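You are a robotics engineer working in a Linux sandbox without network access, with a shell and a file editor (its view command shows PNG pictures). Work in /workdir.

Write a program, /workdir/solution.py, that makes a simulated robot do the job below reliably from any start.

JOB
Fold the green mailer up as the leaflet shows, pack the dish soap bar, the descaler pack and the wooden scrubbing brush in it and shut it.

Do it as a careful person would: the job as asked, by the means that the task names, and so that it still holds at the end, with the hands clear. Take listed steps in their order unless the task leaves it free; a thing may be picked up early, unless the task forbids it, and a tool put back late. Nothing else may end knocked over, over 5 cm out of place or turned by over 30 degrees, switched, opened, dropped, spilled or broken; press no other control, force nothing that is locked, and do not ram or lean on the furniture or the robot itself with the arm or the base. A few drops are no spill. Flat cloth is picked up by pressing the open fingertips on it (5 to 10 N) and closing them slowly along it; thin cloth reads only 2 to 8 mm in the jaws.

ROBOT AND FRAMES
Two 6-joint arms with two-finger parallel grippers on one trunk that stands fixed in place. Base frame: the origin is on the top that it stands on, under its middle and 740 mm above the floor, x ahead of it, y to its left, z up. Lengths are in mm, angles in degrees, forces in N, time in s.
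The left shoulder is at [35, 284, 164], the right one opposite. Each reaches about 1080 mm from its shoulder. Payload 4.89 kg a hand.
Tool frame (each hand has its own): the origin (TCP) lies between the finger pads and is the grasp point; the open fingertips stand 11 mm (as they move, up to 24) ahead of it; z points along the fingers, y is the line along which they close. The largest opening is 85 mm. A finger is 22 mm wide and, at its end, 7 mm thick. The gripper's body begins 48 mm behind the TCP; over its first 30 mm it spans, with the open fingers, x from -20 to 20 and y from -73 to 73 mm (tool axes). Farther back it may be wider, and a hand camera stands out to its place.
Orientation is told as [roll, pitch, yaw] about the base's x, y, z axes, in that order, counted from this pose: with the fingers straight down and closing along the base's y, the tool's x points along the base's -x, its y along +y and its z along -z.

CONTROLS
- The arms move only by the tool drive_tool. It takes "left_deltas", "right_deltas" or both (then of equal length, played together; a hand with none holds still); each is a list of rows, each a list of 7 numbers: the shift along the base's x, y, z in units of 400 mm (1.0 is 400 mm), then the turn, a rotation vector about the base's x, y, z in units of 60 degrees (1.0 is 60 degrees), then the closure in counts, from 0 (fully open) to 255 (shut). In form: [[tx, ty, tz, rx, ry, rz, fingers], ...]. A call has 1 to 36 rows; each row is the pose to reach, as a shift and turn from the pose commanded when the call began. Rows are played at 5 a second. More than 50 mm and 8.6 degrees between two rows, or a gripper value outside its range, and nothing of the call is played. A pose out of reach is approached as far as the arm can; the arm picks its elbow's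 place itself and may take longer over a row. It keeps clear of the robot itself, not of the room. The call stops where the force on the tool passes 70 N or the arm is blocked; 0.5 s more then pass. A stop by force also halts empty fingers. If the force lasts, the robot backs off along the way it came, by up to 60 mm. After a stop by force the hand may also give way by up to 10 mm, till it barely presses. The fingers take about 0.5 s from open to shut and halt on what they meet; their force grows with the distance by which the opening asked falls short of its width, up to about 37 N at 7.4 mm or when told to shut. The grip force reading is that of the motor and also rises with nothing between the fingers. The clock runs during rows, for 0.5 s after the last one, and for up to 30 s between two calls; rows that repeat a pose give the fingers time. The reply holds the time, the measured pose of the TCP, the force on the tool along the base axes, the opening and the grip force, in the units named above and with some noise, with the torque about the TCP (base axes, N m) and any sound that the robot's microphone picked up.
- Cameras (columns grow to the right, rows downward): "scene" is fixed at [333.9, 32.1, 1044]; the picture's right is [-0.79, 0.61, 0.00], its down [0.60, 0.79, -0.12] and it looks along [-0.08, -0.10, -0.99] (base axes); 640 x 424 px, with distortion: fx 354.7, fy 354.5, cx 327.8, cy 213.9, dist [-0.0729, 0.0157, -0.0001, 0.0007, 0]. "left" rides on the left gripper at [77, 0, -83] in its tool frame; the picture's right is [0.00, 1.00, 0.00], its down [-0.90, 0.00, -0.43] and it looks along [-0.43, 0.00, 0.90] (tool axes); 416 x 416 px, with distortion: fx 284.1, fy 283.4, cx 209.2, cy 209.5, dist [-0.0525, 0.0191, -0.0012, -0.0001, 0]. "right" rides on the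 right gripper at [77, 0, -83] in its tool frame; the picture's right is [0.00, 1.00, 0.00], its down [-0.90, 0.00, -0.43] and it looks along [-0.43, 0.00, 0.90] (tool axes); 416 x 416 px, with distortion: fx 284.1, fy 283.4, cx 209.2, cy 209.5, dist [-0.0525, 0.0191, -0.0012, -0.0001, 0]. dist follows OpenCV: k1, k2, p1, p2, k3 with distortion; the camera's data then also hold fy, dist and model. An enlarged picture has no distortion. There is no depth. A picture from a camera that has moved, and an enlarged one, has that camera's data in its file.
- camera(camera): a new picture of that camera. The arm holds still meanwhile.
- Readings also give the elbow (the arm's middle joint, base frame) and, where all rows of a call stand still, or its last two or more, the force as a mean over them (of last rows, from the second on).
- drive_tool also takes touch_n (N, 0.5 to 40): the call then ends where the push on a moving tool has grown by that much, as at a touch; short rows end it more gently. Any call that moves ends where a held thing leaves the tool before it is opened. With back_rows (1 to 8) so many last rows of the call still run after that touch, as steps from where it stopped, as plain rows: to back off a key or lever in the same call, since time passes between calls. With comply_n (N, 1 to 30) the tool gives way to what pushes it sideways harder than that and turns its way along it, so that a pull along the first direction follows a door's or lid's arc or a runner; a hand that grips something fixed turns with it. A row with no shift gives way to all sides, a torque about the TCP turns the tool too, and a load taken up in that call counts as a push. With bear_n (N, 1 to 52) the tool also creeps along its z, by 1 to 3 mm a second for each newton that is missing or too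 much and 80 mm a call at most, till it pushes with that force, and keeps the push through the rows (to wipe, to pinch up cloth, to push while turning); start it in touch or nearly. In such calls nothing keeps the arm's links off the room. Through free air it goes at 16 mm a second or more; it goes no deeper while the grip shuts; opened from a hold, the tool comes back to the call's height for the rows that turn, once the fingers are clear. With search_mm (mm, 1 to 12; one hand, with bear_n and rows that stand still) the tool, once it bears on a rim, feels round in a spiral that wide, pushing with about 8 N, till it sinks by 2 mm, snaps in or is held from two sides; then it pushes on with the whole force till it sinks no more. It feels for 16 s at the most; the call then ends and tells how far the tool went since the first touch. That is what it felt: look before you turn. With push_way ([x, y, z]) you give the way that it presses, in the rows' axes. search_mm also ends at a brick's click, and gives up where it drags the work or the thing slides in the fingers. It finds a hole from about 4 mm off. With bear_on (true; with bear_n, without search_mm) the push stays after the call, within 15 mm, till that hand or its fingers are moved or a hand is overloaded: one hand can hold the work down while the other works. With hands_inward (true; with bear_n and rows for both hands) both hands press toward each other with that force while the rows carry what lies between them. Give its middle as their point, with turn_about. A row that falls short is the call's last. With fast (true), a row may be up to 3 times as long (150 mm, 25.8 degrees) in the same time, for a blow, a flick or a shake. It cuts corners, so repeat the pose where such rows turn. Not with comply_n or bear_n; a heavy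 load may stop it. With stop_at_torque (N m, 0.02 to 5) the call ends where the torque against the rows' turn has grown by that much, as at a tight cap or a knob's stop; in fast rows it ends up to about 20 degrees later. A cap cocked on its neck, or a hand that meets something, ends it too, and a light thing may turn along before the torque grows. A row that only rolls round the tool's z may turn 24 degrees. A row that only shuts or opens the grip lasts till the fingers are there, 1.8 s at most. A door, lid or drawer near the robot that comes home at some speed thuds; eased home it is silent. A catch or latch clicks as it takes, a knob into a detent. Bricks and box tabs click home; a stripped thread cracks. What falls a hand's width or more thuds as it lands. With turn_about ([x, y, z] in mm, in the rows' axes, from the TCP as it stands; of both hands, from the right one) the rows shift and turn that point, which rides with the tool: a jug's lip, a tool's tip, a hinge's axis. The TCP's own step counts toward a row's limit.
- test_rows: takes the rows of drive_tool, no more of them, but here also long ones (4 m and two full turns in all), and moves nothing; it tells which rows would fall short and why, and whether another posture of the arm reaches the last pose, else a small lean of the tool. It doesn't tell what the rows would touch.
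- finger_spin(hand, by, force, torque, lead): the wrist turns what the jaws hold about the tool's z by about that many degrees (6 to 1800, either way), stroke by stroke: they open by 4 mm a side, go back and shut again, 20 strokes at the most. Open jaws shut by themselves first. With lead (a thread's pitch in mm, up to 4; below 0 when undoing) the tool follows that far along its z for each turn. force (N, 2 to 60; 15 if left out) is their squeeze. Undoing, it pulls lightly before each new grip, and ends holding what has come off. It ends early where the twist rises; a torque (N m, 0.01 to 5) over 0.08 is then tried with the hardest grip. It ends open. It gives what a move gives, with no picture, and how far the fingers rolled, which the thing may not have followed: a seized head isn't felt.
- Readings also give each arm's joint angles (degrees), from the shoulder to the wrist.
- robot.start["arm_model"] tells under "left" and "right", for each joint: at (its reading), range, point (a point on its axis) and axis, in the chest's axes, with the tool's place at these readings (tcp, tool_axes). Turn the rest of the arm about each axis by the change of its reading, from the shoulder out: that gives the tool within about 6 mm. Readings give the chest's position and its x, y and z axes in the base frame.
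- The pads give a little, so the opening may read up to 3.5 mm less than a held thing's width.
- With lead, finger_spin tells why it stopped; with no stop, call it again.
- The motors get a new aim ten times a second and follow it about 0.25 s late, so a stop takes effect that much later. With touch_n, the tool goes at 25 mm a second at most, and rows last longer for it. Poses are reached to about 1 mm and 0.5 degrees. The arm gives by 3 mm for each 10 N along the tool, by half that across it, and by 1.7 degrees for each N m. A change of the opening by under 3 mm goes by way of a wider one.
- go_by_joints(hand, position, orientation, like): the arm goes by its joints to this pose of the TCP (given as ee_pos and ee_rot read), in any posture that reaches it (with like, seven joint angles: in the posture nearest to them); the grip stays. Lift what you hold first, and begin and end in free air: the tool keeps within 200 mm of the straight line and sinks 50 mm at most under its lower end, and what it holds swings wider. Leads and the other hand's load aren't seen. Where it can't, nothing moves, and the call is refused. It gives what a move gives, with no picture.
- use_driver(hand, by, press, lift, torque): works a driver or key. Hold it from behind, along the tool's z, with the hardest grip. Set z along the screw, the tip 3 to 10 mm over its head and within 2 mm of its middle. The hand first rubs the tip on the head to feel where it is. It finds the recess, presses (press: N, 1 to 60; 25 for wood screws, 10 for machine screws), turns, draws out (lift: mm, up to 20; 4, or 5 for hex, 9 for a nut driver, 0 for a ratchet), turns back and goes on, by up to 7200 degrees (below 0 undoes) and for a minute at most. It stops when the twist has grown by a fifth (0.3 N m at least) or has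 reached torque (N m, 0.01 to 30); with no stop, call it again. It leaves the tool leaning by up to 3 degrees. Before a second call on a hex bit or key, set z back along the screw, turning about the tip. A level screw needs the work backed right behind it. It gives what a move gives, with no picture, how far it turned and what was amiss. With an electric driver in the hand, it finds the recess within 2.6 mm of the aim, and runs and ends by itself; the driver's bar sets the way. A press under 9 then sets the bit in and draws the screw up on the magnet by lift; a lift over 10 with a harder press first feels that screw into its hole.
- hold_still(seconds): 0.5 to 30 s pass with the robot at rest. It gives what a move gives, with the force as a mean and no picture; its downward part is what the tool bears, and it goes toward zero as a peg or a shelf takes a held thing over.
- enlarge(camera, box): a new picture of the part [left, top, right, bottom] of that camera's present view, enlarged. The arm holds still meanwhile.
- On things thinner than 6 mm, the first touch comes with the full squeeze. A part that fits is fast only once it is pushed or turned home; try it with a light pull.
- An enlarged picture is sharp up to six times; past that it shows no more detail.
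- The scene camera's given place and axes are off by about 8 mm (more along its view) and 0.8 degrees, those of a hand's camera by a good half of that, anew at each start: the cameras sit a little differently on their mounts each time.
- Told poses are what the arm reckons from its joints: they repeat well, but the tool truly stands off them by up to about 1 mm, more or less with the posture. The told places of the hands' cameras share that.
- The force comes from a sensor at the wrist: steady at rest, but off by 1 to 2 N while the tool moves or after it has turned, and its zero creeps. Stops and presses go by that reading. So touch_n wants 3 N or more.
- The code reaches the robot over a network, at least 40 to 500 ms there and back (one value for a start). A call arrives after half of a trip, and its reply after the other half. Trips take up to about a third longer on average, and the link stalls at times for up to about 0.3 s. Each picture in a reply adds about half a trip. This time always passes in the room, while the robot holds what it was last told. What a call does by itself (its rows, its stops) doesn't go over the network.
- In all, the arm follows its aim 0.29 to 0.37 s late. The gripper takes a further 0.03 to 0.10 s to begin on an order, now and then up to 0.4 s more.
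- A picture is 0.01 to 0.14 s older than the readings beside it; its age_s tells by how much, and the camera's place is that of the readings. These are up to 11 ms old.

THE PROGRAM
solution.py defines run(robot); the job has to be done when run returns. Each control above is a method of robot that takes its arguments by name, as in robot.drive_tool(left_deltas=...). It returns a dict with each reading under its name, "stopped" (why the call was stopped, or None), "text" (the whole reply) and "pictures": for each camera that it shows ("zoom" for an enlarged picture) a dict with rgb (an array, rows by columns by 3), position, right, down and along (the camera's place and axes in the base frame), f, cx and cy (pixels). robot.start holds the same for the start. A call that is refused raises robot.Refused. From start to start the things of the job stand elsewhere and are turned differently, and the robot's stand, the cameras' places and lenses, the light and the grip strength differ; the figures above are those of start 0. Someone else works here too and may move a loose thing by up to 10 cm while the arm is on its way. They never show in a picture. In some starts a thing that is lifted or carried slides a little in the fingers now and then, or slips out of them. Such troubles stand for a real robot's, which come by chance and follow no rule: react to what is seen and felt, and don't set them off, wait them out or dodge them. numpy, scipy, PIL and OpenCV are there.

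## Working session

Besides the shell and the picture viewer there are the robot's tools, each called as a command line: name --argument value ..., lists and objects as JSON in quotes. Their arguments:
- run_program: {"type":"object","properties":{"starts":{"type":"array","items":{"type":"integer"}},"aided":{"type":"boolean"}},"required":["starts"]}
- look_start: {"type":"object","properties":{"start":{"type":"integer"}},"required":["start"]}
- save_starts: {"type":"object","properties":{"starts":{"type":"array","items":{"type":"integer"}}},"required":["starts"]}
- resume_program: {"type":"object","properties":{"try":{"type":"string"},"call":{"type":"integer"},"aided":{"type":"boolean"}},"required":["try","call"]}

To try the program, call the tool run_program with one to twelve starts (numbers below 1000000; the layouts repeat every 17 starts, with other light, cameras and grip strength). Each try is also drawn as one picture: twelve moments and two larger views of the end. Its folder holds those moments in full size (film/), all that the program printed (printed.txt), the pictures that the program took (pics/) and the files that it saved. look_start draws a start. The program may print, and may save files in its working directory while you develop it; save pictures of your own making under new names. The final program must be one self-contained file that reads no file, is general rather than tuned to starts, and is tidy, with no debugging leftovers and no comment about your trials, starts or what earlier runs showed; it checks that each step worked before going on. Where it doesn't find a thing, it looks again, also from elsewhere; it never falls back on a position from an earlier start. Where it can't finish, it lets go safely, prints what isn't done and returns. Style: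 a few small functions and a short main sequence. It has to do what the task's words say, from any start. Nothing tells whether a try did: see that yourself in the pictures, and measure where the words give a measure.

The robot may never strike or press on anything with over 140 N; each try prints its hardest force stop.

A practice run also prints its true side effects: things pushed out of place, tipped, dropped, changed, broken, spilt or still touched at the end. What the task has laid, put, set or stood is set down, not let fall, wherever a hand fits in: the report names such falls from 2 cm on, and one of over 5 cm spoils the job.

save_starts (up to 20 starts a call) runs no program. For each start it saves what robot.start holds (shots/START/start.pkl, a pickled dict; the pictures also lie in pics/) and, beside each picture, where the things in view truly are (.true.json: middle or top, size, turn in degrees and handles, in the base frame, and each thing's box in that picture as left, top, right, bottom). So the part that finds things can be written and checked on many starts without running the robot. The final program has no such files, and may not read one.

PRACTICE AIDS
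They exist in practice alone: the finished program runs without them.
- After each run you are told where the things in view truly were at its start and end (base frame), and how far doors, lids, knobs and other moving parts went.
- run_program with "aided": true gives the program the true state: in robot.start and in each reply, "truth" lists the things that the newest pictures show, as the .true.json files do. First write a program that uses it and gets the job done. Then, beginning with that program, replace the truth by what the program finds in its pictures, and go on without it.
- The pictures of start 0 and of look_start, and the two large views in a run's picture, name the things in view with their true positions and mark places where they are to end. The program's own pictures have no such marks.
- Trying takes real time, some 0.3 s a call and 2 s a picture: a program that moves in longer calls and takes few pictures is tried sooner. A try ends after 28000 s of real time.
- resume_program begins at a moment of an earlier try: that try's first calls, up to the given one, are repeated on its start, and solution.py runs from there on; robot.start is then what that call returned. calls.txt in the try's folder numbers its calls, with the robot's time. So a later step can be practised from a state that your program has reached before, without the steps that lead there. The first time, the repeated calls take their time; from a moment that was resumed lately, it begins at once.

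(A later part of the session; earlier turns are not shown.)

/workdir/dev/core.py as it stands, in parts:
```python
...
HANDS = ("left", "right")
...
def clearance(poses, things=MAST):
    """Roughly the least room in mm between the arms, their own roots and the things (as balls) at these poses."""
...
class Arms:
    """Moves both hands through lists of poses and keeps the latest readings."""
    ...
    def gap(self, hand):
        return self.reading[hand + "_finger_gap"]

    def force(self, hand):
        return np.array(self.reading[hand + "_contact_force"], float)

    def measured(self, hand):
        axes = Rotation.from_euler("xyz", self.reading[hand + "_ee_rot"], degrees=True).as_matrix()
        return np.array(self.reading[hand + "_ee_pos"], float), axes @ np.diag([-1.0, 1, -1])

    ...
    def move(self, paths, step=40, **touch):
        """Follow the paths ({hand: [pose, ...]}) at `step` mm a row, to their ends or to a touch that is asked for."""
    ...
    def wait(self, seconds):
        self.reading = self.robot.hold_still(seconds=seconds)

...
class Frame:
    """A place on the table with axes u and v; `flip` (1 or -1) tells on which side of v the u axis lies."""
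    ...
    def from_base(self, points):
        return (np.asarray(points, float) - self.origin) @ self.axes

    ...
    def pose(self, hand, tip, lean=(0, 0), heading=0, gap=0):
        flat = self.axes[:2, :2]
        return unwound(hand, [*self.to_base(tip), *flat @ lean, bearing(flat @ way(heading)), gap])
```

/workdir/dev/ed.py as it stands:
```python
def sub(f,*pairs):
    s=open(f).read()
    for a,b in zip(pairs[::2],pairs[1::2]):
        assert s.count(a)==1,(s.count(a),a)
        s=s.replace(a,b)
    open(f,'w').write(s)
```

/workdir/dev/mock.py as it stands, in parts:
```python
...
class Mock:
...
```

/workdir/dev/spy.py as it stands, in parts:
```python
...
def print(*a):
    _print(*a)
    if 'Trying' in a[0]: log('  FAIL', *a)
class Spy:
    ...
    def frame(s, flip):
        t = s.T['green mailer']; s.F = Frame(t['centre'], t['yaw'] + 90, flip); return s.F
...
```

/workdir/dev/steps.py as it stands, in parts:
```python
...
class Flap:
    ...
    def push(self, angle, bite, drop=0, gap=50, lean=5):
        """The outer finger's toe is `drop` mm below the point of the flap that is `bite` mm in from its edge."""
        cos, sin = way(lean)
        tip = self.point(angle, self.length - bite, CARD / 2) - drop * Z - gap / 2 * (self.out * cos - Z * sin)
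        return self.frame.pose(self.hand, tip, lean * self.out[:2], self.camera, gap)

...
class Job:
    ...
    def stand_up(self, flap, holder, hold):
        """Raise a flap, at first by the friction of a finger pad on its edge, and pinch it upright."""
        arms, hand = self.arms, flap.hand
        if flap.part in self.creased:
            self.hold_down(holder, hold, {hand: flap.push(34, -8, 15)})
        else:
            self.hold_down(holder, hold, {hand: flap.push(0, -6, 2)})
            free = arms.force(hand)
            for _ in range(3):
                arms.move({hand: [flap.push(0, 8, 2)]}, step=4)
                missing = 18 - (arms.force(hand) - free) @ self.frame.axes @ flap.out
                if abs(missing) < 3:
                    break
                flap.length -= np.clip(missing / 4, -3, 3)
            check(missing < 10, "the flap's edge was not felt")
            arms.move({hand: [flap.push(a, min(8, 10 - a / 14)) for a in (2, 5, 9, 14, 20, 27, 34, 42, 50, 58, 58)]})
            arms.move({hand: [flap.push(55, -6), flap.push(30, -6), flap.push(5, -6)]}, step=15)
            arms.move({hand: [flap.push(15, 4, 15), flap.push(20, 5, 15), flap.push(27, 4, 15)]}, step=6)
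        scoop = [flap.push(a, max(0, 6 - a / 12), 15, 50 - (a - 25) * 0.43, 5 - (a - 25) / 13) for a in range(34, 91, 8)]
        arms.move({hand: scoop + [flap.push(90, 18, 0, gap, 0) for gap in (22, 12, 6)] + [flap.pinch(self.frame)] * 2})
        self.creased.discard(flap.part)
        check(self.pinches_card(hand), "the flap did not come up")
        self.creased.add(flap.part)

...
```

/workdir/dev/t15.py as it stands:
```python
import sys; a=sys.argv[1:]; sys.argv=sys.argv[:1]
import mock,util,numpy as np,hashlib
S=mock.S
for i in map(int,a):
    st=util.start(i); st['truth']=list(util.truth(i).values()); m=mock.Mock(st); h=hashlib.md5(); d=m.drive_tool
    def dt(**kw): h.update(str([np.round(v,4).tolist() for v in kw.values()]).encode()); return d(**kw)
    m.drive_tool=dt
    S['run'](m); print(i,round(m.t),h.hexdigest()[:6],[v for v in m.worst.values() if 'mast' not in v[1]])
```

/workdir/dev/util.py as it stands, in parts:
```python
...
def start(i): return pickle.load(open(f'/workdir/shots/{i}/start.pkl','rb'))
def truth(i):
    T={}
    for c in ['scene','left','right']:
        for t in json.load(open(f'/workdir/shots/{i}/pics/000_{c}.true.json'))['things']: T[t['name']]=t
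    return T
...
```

View /tmp/a.png

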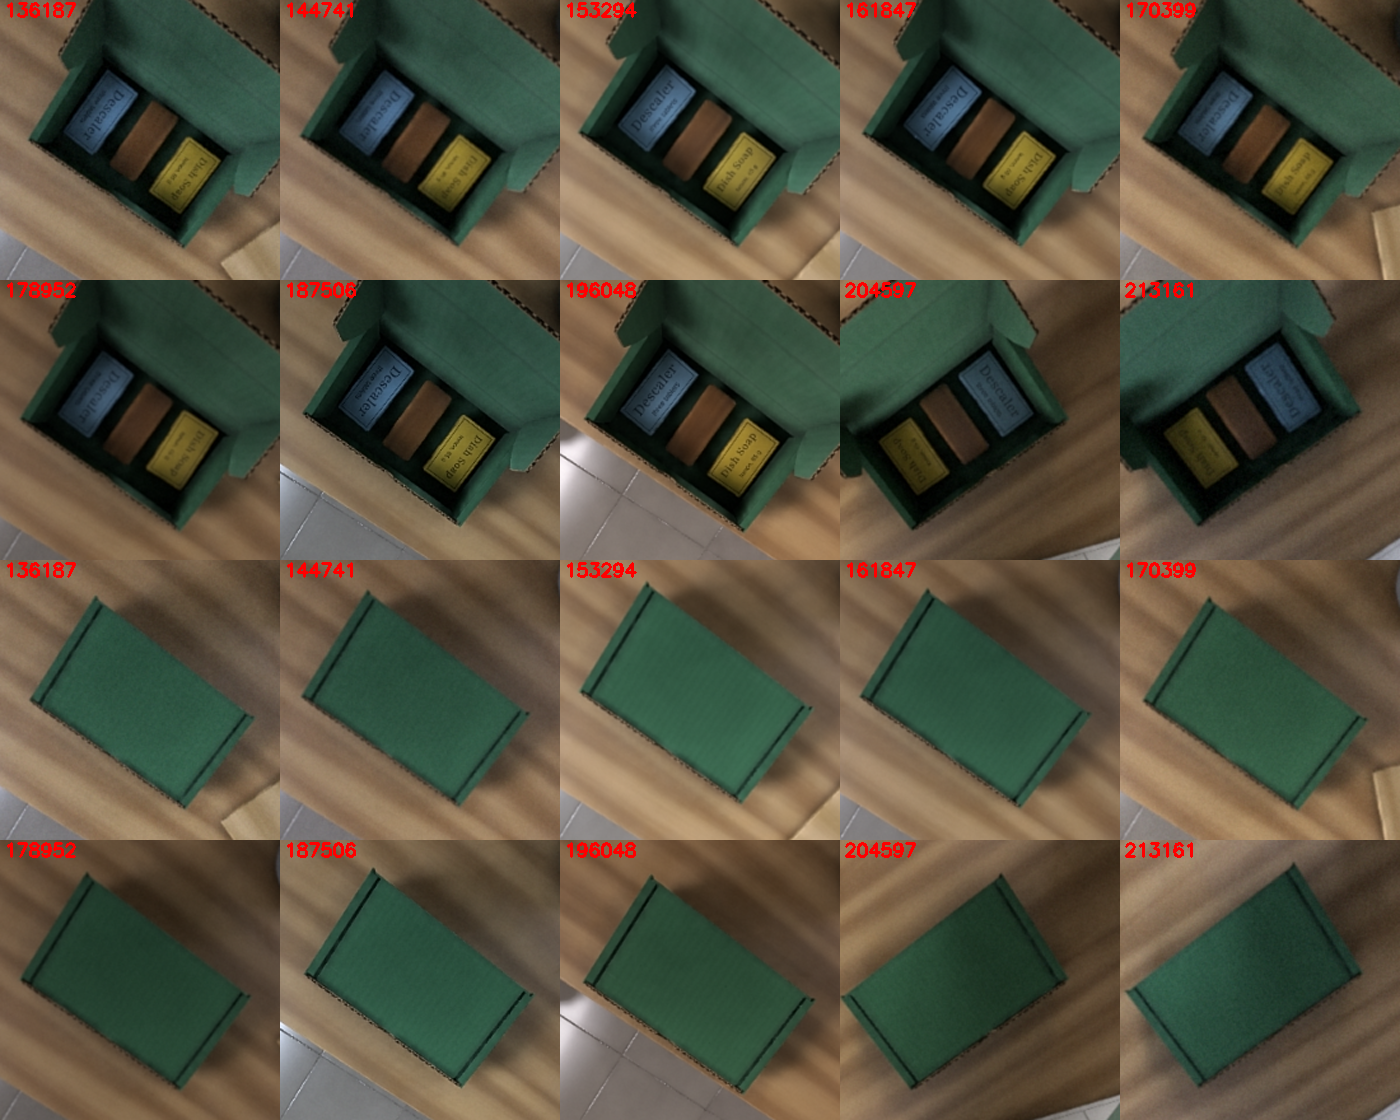

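```bash
cd /workdir; for d in runs/04[24]_* runs/03[5-9]_*; do [ -f $d/log.txt ] || continue; n=${d##*start}; b=$(basename $d); l=$(./lg.sh $b '/== 1 /,/== 2 /' 200 | grep -E 'hold_down<stand_up|stand_up<bring' | head -3 | sed -E 's/^#[0-9]+ [a-z_<]+ //; s/\|.*//; s/ g[0-9]+//g; s/R e\[[^]]*\]/R/' | tr '\n' ';'); [ -n "$l" ] && echo "$((n%17)) $l"; done | sort -n | cut -c1-170
cd dev; cat core.py sight.py steps.py main.py spy.py f1.py > ../solution.py; cat > t20.py <<'E'
import sys; sys.argv=sys.argv[:1]
import mock,util,numpy as np
S=mock.S; np.set_printoptions(suppress=True,precision=0)
class Stop(Exception): pass
def su(s,flap,holder,hold):
    l=hold[3:5]@s.frame.axes[:2,:2]; print(i,holder[0],flap.u,'toward',round(S['bearing'](l)),'cam',round(S['wrap'](hold[5]-S['bearing'](hold[3:5]))),'room',round(S['clearance']({holder:hold})),end=' | '); raise Stop
S['Job'].stand_up=su
for i in range(17):
    st=util.start(i); st['truth']=list(util.truth(i).values())
    try: S['run'](mock.Mock(st))
    except Stop: pass
E
python t20.py; cp ../solution_053.bak ../solution.py
```

```text
0 L e[0 0 14] F[9 -4 33] R F[6 -2 0] ;L F[1 1 1] R F[6 -2 -4 ] ;L e[0 0 14] F[6 -5 32] R F[6 -1 0] ;
1 L e[0 0 14] F[6 7 33] R F[0 0 3] ;L F[6 7 32] R F[2 -17 0] ;L F[5 7 33 ] R F[2 -7 2] ;
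2 L e[0 0 1] F[0 1 9] R F[-3 -2 29] ;L e[0 6 1] F[0 17 3] R F[-2 -2 29] ;L e[0 2 2] F[1 9 7] R F[-2 -2 29] ;
2 L e[0 0 1] F[3 0 1] R F[-4 -1 27] ;L e[0 6 2] F[2 17 -4] R F[-4 -1 28 ] ;L e[0 2 2] F[2 8 0] R F[-4 -2 28] ;
2 L e[0 0 2 ] F[0 1 8] R F[-2 -2 29] ;L e[0 6 1] F[0 18 3] R F[-2 -2 29] ;L e[0 3 2] F[0 9 7] R F[-2 -3 29] ;
2 L e[0 0 2 ] F[2 0 1] R F[-1 0 27] ;L e[0 6 1] F[1 17 -4] R F[-2 -1 28] ;L e[0 3 2] F[1 8 0] R F[-3 -3 28] ;
3 L e[0 0 13] F[6 -1 27] R F[4 3 -1 ] ;L F[2 2 26] R F[3 -10 -2] ;L F[3 4 26] R F[3 -12 -2] ;
4 L e[0 0 13] F[0 6 36] R F[-3 0 3] ;L F[0 6 36] R F[-3 -21 -2] ;L F[0 6 36] R F[-3 -10 4] ;
4 L e[1 0 13] F[0 9 37] R F[-2 1 1 ] ;L F[-1 9 37] R F[0 -16 -5] ;L F[-1 9 37] R F[0 -7 0] ;
5 L e[0 0 14] F[4 1 35] R F[0 -2 0] ;L F[4 0 34] R F[0 -16 -3] ;L F[3 1 35] R F[0 -18 -4] ;
6 L e[0 0 1] F[2 1 7 ] R F[-5 4 47] ;L e[0 -6 1] F[1 -17 5] R F[-5 4 47] ;L e[0 -2 2] F[0 -8 9] R F[-5 4 47] ;
6 L e[0 0 2] F[3 2 6] R F[-5 5 49] ;L e[0 -5 1] F[1 -17 6 ] R F[-4 5 49] ;L e[0 -2 2] F[2 -7 7] R F[-4 5 49] ;
7 L e[0 0 14] F[3 0 31] R F[0 2 7 ] ;L F[3 1 31] R F[-1 -9 0] ;L F[2 3 30] R F[-2 -10 2] ;
8 L e[0 0 14 ] F[3 2 31] R F[0 -3 -2 ] ;L F[2 4 32 ] R F[0 -21 -1] ;L F[3 4 31] R F[-1 -11 2] ;
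9 L e[0 0 1] F[0 0 5 ] R F[-3 4 45] ;L e[0 -4 1] F[-1 -16 1] R F[-2 4 45] ;L e[0 -2 1] F[-2 -9 4] R F[-2 4 45] ;
9 L e[0 0 2] F[2 0 6] R F[-4 2 45] ;L e[0 -6 1] F[2 -19 3] R F[-4 2 45] ;L e[0 -3 2] F[2 -10 7] R F[-4 3 45] ;
10 L e[0 0 13] F[3 4 33] R F[2 -1 8] ;L F[3 4 33] R F[0 -16 3] ;L F[3 5 34] R F[0 -9 6] ;
10 L e[0 0 14 ] F[4 4 29] R F[-1 0 5] ;L F[3 5 29] R F[-1 -17 0] ;L F[2 5 29] R F[-2 -8 4] ;
11 L e[0 0 1] F[-4 10 13] R F[-5 3 44] ;L e[0 -5 1] F[-5 -5 9] R F[-4 3 44] ;L e[0 -3 1] F[-5 2 12] R F[-4 3 44] ;
11 L e[0 0 1] F[2 0 8] R F[-4 2 38] ;L e[0 -5 1] F[2 -14 5] R F[-4 1 38] ;L e[0 -3 1] F[3 -7 6] R F[-3 2 38] ;
12 L e[0 0 14] F[5 4 38] R F[-1 0 7] ;L F[5 4 38] R F[-1 -17 3] ;L F[4 5 38] R F[-1 -7 6] ;
12 L e[0 0 14] F[5 5 38] R F[-1 0 7] ;L F[5 4 38 ] R F[-1 -18 4] ;L F[4 5 38] R F[-2 -8 6] ;
12 L e[0 0 14] F[5 5 38] R F[0 0 6] ;L F[5 4 38] R F[-1 -18 3] ;L F[4 5 38] R F[-1 -8 7] ;
13 L e[0 0 13] F[7 4 34] R F[-2 1 0] ;L F[7 6 34] R F[-2 -18 -1] ;L F[7 7 34] R F[-3 -5 3] ;
13 L e[0 0 14 ] F[2 3 31] R F[0 0 9] ;L F[2 7 33 ] R F[0 -19 4 ] ;L F[3 7 32] R F[0 -8 9] ;
14 L e[0 0 13] F[1 0 31] R F[0 -1 0] ;L F[1 0 31] R F[0 -18 0 ] ;L F[1 1 31] R F[0 -7 3] ;
14 L e[0 0 13] F[2 1 29] R F[-2 -1 6] ;L F[2 0 30] R F[0 -18 0] ;L F[1 1 29] R F[0 -8 5 ] ;
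15 L e[0 0 2] F[0 2 8] R F[-9 1 32] ;L e[0 5 1] F[2 17 4] R F[-7 0 32] ;L e[0 6 1] F[2 18 4] R F[-6 -1 32] ;
15 L e[0 0 2] F[2 -2 6] R F[-7 1 30] ;L e[0 4 1] F[2 14 1] R F[-5 -1 29] ;L e[0 2 1] F[3 7 3] R F[-5 -2 30 ] ;
16 L e[0 0 13] F[2 2 33] R F[1 -1 5] ;L F[1 4 33] R F[0 -20 0] ;L F[1 5 33] R F[0 -10 7 ] ;
0 l 30 toward 60 cam 0 room 29 | 1 l 65 toward 100 cam 0 room 68 | 2 r -30 toward -160 cam 0 room 62 | 3 l -65 toward 40 cam 0 room 102 | 4 l 65 toward 20 cam 0 room 34 | 5 l 65 toward 20 cam 0 room 30 | 6 r 30 toward 60 cam 0 room 27 | 7 l -30 toward 20 cam 0 room 80 | 8 l 65 toward 60 cam 0 room 55 | 9 r 30 toward 60 cam 0 room 19 | 10 l 65 toward 40 cam 0 room 45 | 11 r -30 toward 60 cam 0 room 36 | 12 l 65 toward 80 cam 0 room 47 | 13 l 65 toward 60 cam 0 room 64 | 14 l 30 toward 80 cam 0 room 50 | 15 r 30 toward -120 cam 0 room 86 | 16 l 65 toward 60 cam 0 room 73 | 
```

```bash
cd /workdir/dev; cat core.py sight.py steps.py main.py > ../solution.py; cat >> ../solution.py <<'E'
def run(robot):
    np.set_printoptions(suppress=True,precision=1)
    A=Arms(robot); F=Frame((261,-187),213,1)
    def show(t): print(t,*(f"{h[0]} {F.from_base(A.measured(h)[0])} F{A.force(h)@F.axes} g{A.gap(h)}" for h in HANDS),A.reading['stopped'])
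    show('0'); A.wait(2); show('w')
    for i in range(7):
        try: A.move({'right':[A.pose['right']+np.r_[2*F.axes[:,1],0,0,0,0]]})
        except Failed: show('x'); break
        show(i)
E
```

```text
(no output)
```

resume_program --try "053_start136187" --call 9

```text
start 136187: the program ran to its end; ended at 37 s after 8 calls; force stops 0; side effects: parcel is still touched; parcel front is still touched; picture: runs/054_start136187/film.png
truly, at the start (base frame, mm): green mailer middle [261.0, -187.0, 2.0], turned 123.0 degrees; dish soap bar middle [245.0, 117.0, 18.0], turned -16.0 degrees; green mailer inside top [257.0, -189.0, 3.0], turned 123.0 degrees; descaler pack middle [293.0, 253.0, 18.0], turned -21.0 degrees; wooden scrubbing brush middle [269.0, 185.0, 19.0], turned -22.0 degrees; green mailer left front ear middle [402.0, -239.0, 2.0], turned to -0.0 degrees (shut 90.0, open 0.0); green mailer front wall middle [336.0, -137.0, 2.0], turned to 0.0 degrees (shut 90.0, open 0.0); bread board middle [269.0, 185.0, 5.0], turned -19.0 degrees; green mailer left outer wall middle [332.0, -295.0, 2.0], turned to -0.0 degrees (shut 90.0, open 0.0); green mailer left wall top middle [351.0, -324.0, 2.0], turned to 0.0 degrees (shut 90.0, open 0.0); green mailer left inner wall middle [370.0, -353.0, 2.0], turned to 0.0 degrees (shut 90.0, open 0.0); green mailer right front ear middle [268.0, -36.0, 2.0], turned to -0.0 degrees (shut 90.0, open 0.0)
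truly, at the end (base frame, mm): green mailer middle [259.0, -189.0, 2.0], turned 124.0 degrees; dish soap bar middle [245.0, 117.0, 18.0], turned -16.0 degrees; descaler pack middle [293.0, 253.0, 18.0], turned -21.0 degrees; wooden scrubbing brush middle [269.0, 185.0, 19.0], turned -22.0 degrees; green mailer front wall middle [335.0, -139.0, 2.0], turned to 0.0 degrees (shut 90.0, open 0.0); green mailer right front ear middle [267.0, -39.0, 2.0], turned to 0.0 degrees (shut 90.0, open 0.0); green mailer right outer wall middle [188.0, -81.0, 2.0], turned to 0.0 degrees (shut 90.0, open 0.0); green mailer right back ear middle [118.0, -137.0, 2.0], turned to 0.0 degrees (shut 90.0, open 0.0); green mailer right wall top middle [168.0, -52.0, 2.0], turned to -0.0 degrees (shut 90.0, open 0.0); green mailer left front ear middle [401.0, -241.0, 2.0], turned to 0.0 degrees (shut 90.0, open 0.0); green mailer lid middle [110.0, -288.0, 2.0], turned to -0.0 degrees (shut 90.0, open 0.0); green mailer right inner wall middle [149.0, -23.0, 2.0], turned to -0.0 degrees (shut 90.0, open 0.0); green mailer left outer wall middle [331.0, -298.0, 2.0], turned to 0.0 degrees (shut 90.0, open 0.0); green mailer left wall top middle [350.0, -327.0, 2.0], turned to -0.0 degrees (shut 90.0, open 0.0); green mailer left lid wing middle [170.0, -381.0, 2.0], turned to -0.0 degrees (shut 90.0, open 0.0); green mailer left inner wall middle [369.0, -355.0, 2.0], turned to -0.0 degrees (shut 90.0, open 0.0)
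truly, parts that move: green mailer left front ear turns from 90 (shut) to 0 (open) degrees: -0 at the start, -0 to -0 on the way, 0 at the end; green mailer front wall turns from 90 (shut) to 0 (open) degrees: 0 at the start, 0 to 0 on the way, 0 at the end; green mailer left outer wall turns from 90 (shut) to 0 (open) degrees: -0 at the start, -0 to -0 on the way, 0 at the end; green mailer left wall top turns from 90 (shut) to 0 (open) degrees: 0 at the start, 0 to 0 on the way, -0 at the end; green mailer left inner wall turns from 90 (shut) to 0 (open) degrees: 0 at the start, 0 to 0 on the way, -0 at the end; green mailer right front ear turns from 90 (shut) to 0 (open) degrees: -0 at the start, -0 to -0 on the way, 0 at the end; green mailer left back ear turns from 90 (shut) to 0 (open) degrees: 0 at the start, 0 to 0 on the way, 0 at the end; green mailer back wall turns from 90 (shut) to 0 (open) degrees: -0 at the start, -0 to -0 on the way, 0 at the end
0 l [34.7 29.7 27.6] F[ 8.6 -5.6 36.6] g0.0 r [  32.7 -103.1   23.2] F[-0.  -0.8  8.3] g49.9 None
w l [34.6 29.8 27.6] F[ 8.7 -5.7 36.6] g0.0 r [  32.7 -103.    23.2] F[ 0.3 -0.9  8.1] g49.9 None
0 l [34.6 29.8 27.6] F[ 8.3 -6.  36.5] g0.0 r [  32.7 -102.1   23.4] F[ 0.7 -2.6  8.6] g49.9 None
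1 l [34.5 29.8 27.6] F[ 8.7 -5.4 36.4] g0.0 r [ 32.2 -99.9  23.2] F[ 1.3 -3.9  7.9] g49.9 None
2 l [34.5 29.8 27.6] F[ 8.6 -5.1 36.2] g0.0 r [ 32.2 -98.3  23.1] F[-0.7 -4.2  8.3] g49.9 None
3 l [34.4 29.9 27.6] F[ 8.7 -5.3 36.3] g0.0 r [ 32.4 -97.4  23.2] F[-0.4 -7.7  6.5] g50.8 None
4 l [34.3 30.6 27.7] F[ 6.6 -3.9 35.4] g0.0 r [ 32.  -96.5  23. ] F[  0.8 -12.2   5.4] g51.1 None
5 l [33.8 31.5 27.5] F[ 5.9 -1.2 34.7] g0.0 r [ 31.6 -95.3  22.8] F[ -0.3 -15.1   4.8] g51.5 None
6 l [33.9 32.1 27.7] F[ 4.9  1.3 34.9] g0.0 r [ 31.5 -94.   22.8] F[ -0.9 -17.    4.7] g51.5 None
```

```bash
cd /workdir/dev; cat core.py sight.py steps.py main.py > ../solution.py; cat >> ../solution.py <<'E'
def run(robot):
    np.set_printoptions(suppress=True,precision=1)
    A=Arms(robot); F=Frame((261,-187),213,1)
    def show(t): print(t,*(f"{h[0]} {F.from_base(A.measured(h)[0])} F{A.force(h)@F.axes} g{A.gap(h)}" for h in HANDS),A.reading['stopped'])
    print(robot.start['left_joint angles'],robot.start['right_joint angles'],clearance(A.pose))
    try: A.move({'right':[A.pose['right']+np.r_[14*F.axes[:,1],0,0,0,0]]},step=4)
    except Failed: pass
    show('x'); print(A.reading['left_joint angles'])
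E
```

```text
(no output)
```

resume_program --try "053_start136187" --call 9

```text
start 136187: the program ran to its end; ended at 28 s after 1 calls; force stops 1, the hardest at 70 N; side effects: parcel is still touched; picture: runs/055_start136187/film.png
truly, at the start (base frame, mm): green mailer middle [261.0, -187.0, 2.0], turned 123.0 degrees; dish soap bar middle [245.0, 117.0, 18.0], turned -16.0 degrees; green mailer inside top [257.0, -189.0, 3.0], turned 123.0 degrees; descaler pack middle [293.0, 253.0, 18.0], turned -21.0 degrees; wooden scrubbing brush middle [269.0, 185.0, 19.0], turned -22.0 degrees; green mailer left front ear middle [402.0, -239.0, 2.0], turned to -0.0 degrees (shut 90.0, open 0.0); green mailer front wall middle [336.0, -137.0, 2.0], turned to 0.0 degrees (shut 90.0, open 0.0); bread board middle [269.0, 185.0, 5.0], turned -19.0 degrees; green mailer left outer wall middle [332.0, -295.0, 2.0], turned to -0.0 degrees (shut 90.0, open 0.0); green mailer left wall top middle [351.0, -324.0, 2.0], turned to 0.0 degrees (shut 90.0, open 0.0); green mailer left inner wall middle [370.0, -353.0, 2.0], turned to 0.0 degrees (shut 90.0, open 0.0); green mailer right front ear middle [268.0, -36.0, 2.0], turned to -0.0 degrees (shut 90.0, open 0.0)
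truly, at the end (base frame, mm): green mailer middle [258.0, -190.0, 2.0], turned 123.0 degrees; dish soap bar middle [245.0, 117.0, 18.0], turned -16.0 degrees; green mailer inside top [254.0, -192.0, 3.0], turned 123.0 degrees; descaler pack middle [293.0, 253.0, 18.0], turned -21.0 degrees; wooden scrubbing brush middle [269.0, 185.0, 19.0], turned -22.0 degrees; green mailer front wall middle [333.0, -140.0, 2.0], turned to 0.0 degrees (shut 90.0, open 0.0); green mailer back wall middle [182.0, -240.0, 2.0], turned to 0.0 degrees (shut 90.0, open 0.0); green mailer right front ear middle [265.0, -40.0, 2.0], turned to 0.3 degrees (shut 90.0, open 0.0); green mailer right outer wall middle [186.0, -81.0, 2.0], turned to 0.5 degrees (shut 90.0, open 0.0); green mailer right back ear middle [116.0, -138.0, 2.0], turned to 0.2 degrees (shut 90.0, open 0.0); green mailer right wall top middle [167.0, -52.0, 2.0], turned to -0.0 degrees (shut 90.0, open 0.0); green mailer left front ear middle [399.0, -242.0, 2.0], turned to 0.0 degrees (shut 90.0, open 0.0); green mailer lid middle [108.0, -289.0, 2.0], turned to -0.0 degrees (shut 90.0, open 0.0); green mailer right inner wall middle [148.0, -24.0, 2.0], turned to -0.0 degrees (shut 90.0, open 0.0); green mailer left outer wall middle [329.0, -298.0, 2.0], turned to 0.2 degrees (shut 90.0, open 0.0); green mailer left wall top middle [349.0, -327.0, 2.0], turned to -0.0 degrees (shut 90.0, open 0.0)
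truly, parts that move: green mailer left front ear turns from 90 (shut) to 0 (open) degrees: -0 at the start, -0 to -0 on the way, 0 at the end; green mailer front wall turns from 90 (shut) to 0 (open) degrees: 0 at the start, 0 to 0 on the way, 0 at the end; green mailer left outer wall turns from 90 (shut) to 0 (open) degrees: -0 at the start, -0 to 0.2 on the way, 0.2 at the end; green mailer left wall top turns from 90 (shut) to 0 (open) degrees: 0 at the start, 0 to 0 on the way, -0 at the end; green mailer left inner wall turns from 90 (shut) to 0 (open) degrees: 0 at the start, 0 to 0 on the way, 0 at the end; green mailer right front ear turns from 90 (shut) to 0 (open) degrees: -0 at the start, -0 to 0.3 on the way, 0.3 at the end; green mailer back wall turns from 90 (shut) to 0 (open) degrees: 0 at the start, 0 to 0 on the way, 0 at the end; green mailer right outer wall turns from 90 (shut) to 0 (open) degrees: 0 at the start, 0 to 0.5 on the way, 0.5 at the end
[77.4, 36.2, 0.0, 106.2, 150.1, 130.5, 78.2] [30.9, 10.1, 0.0, 132.2, 137.5, 90.2, -92.5] 16.750102705568224
x l [34.4 32.5 28.5] F[ 0.3 -0.1  2.2] g0.0 r [ 31.7 -94.4  23. ] F[-0.2 -0.2  5.4] g49.6 stopped in row 4 (left hand): the force on the tool passed its limit at 70 N (the readings are from after the stop); the commanded pose is now the measured one
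[77.4, 36.0, 0.0, 106.2, 150.3, 130.0, 78.2]
```

```bash
cd /workdir; sed -i 's/0,0,0,0\]\]},step=4)/0,0,0,0]]},step=1)/' solution.py; tail -4 solution.py | head -2
```

```text
    print(robot.start['left_joint angles'],robot.start['right_joint angles'],clearance(A.pose))
    try: A.move({'right':[A.pose['right']+np.r_[14*F.axes[:,1],0,0,0,0]]},step=1)
```

resume_program --try "053_start136187" --call 9

```text
start 136187: the program ran to its end; ended at 30 s after 1 calls; force stops 0; side effects: parcel is still touched; parcel front is still touched; picture: runs/056_start136187/film.png
truly, at the start (base frame, mm): green mailer middle [261.0, -187.0, 2.0], turned 123.0 degrees; dish soap bar middle [245.0, 117.0, 18.0], turned -16.0 degrees; green mailer inside top [257.0, -189.0, 3.0], turned 123.0 degrees; descaler pack middle [293.0, 253.0, 18.0], turned -21.0 degrees; wooden scrubbing brush middle [269.0, 185.0, 19.0], turned -22.0 degrees; green mailer left front ear middle [402.0, -239.0, 2.0], turned to -0.0 degrees (shut 90.0, open 0.0); green mailer front wall middle [336.0, -137.0, 2.0], turned to 0.0 degrees (shut 90.0, open 0.0); bread board middle [269.0, 185.0, 5.0], turned -19.0 degrees; green mailer left outer wall middle [332.0, -295.0, 2.0], turned to -0.0 degrees (shut 90.0, open 0.0); green mailer left wall top middle [351.0, -324.0, 2.0], turned to 0.0 degrees (shut 90.0, open 0.0); green mailer left inner wall middle [370.0, -353.0, 2.0], turned to 0.0 degrees (shut 90.0, open 0.0); green mailer right front ear middle [268.0, -36.0, 2.0], turned to -0.0 degrees (shut 90.0, open 0.0)
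truly, at the end (base frame, mm): green mailer middle [259.0, -189.0, 2.0], turned 124.0 degrees; dish soap bar middle [245.0, 117.0, 18.0], turned -16.0 degrees; green mailer inside top [256.0, -191.0, 3.0], turned 124.0 degrees; descaler pack middle [293.0, 253.0, 18.0], turned -21.0 degrees; wooden scrubbing brush middle [269.0, 185.0, 19.0], turned -22.0 degrees; green mailer front wall middle [334.0, -139.0, 2.0], turned to 0.0 degrees (shut 90.0, open 0.0); green mailer back wall middle [184.0, -239.0, 2.0], turned to 0.0 degrees (shut 90.0, open 0.0); green mailer right front ear middle [266.0, -39.0, 2.0], turned to 0.0 degrees (shut 90.0, open 0.0); green mailer right outer wall middle [187.0, -81.0, 2.0], turned to 0.5 degrees (shut 90.0, open 0.0); green mailer right back ear middle [118.0, -137.0, 2.0], turned to 0.0 degrees (shut 90.0, open 0.0); green mailer right wall top middle [168.0, -52.0, 2.0], turned to -0.0 degrees (shut 90.0, open 0.0); green mailer left front ear middle [400.0, -241.0, 2.0], turned to 0.0 degrees (shut 90.0, open 0.0); green mailer lid middle [110.0, -288.0, 2.0], turned to -0.0 degrees (shut 90.0, open 0.0); green mailer right inner wall middle [149.0, -23.0, 2.0], turned to -0.0 degrees (shut 90.0, open 0.0); green mailer left outer wall middle [331.0, -297.0, 2.0], turned to 0.0 degrees (shut 90.0, open 0.0); green mailer left wall top middle [350.0, -326.0, 2.0], turned to -0.0 degrees (shut 90.0, open 0.0)
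truly, parts that move: green mailer left front ear turns from 90 (shut) to 0 (open) degrees: -0 at the start, -0 to -0 on the way, 0 at the end; green mailer front wall turns from 90 (shut) to 0 (open) degrees: 0 at the start, 0 to 0 on the way, 0 at the end; green mailer left outer wall turns from 90 (shut) to 0 (open) degrees: -0 at the start, -0 to -0 on the way, 0 at the end; green mailer left wall top turns from 90 (shut) to 0 (open) degrees: 0 at the start, 0 to 0 on the way, -0 at the end; green mailer left inner wall turns from 90 (shut) to 0 (open) degrees: 0 at the start, 0 to 0 on the way, 0 at the end; green mailer right front ear turns from 90 (shut) to 0 (open) degrees: -0 at the start, -0 to -0 on the way, 0 at the end; green mailer back wall turns from 90 (shut) to 0 (open) degrees: 0 at the start, 0 to 0 on the way, 0 at the end; green mailer right outer wall turns from 90 (shut) to 0 (open) degrees: 0 at the start, 0 to 0.5 on the way, 0.5 at the end
[77.4, 36.2, 0.0, 106.2, 150.1, 130.5, 78.2] [30.9, 10.1, 0.0, 132.2, 137.5, 90.2, -92.5] 16.750102705568224
x l [34.  32.  27.8] F[ 5.3  0.6 34.8] g0.0 r [ 31.7 -94.2  22.7] F[ -1.5 -16.9   4.3] g51.5 None
[77.4, 36.2, 0.0, 106.1, 150.3, 130.2, 78.3]
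```

```bash
cd /workdir/dev; python - <<'E'
from ed import sub
sub('steps.py','arms.move({hand: [flap.push(0, 8, 2)]}, step=4)','arms.move({hand: [flap.push(0, 8, 2)]}, step=1)')
E
cat core.py sight.py steps.py main.py spy.py f1.py > ../solution.py; python t15.py 0 15
cat core.py sight.py steps.py main.py > ../solution.py; cp ../solution.py ../solution_057.bak; diff ../solution.py ../solution_053.bak; md5sum ../solution.py; python -c "
print([17*k+l for k,l in zip(range(14021,40000,709),(0,0,1,6,9,11,12,14,16,15))])"
```

```text
0 695 2f2788 []
15 713 902191 []
546c546
<                 arms.move({hand: [flap.push(0, 8, 2)]}, step=1)
---
>                 arms.move({hand: [flap.push(0, 8, 2)]}, step=4)
a26fe70665ef8558f81176b0e1294abd  ../solution.py
[238357, 250410, 262464, 274522, 286578, 298633, 310687, 322742, 334797, 346849]
```

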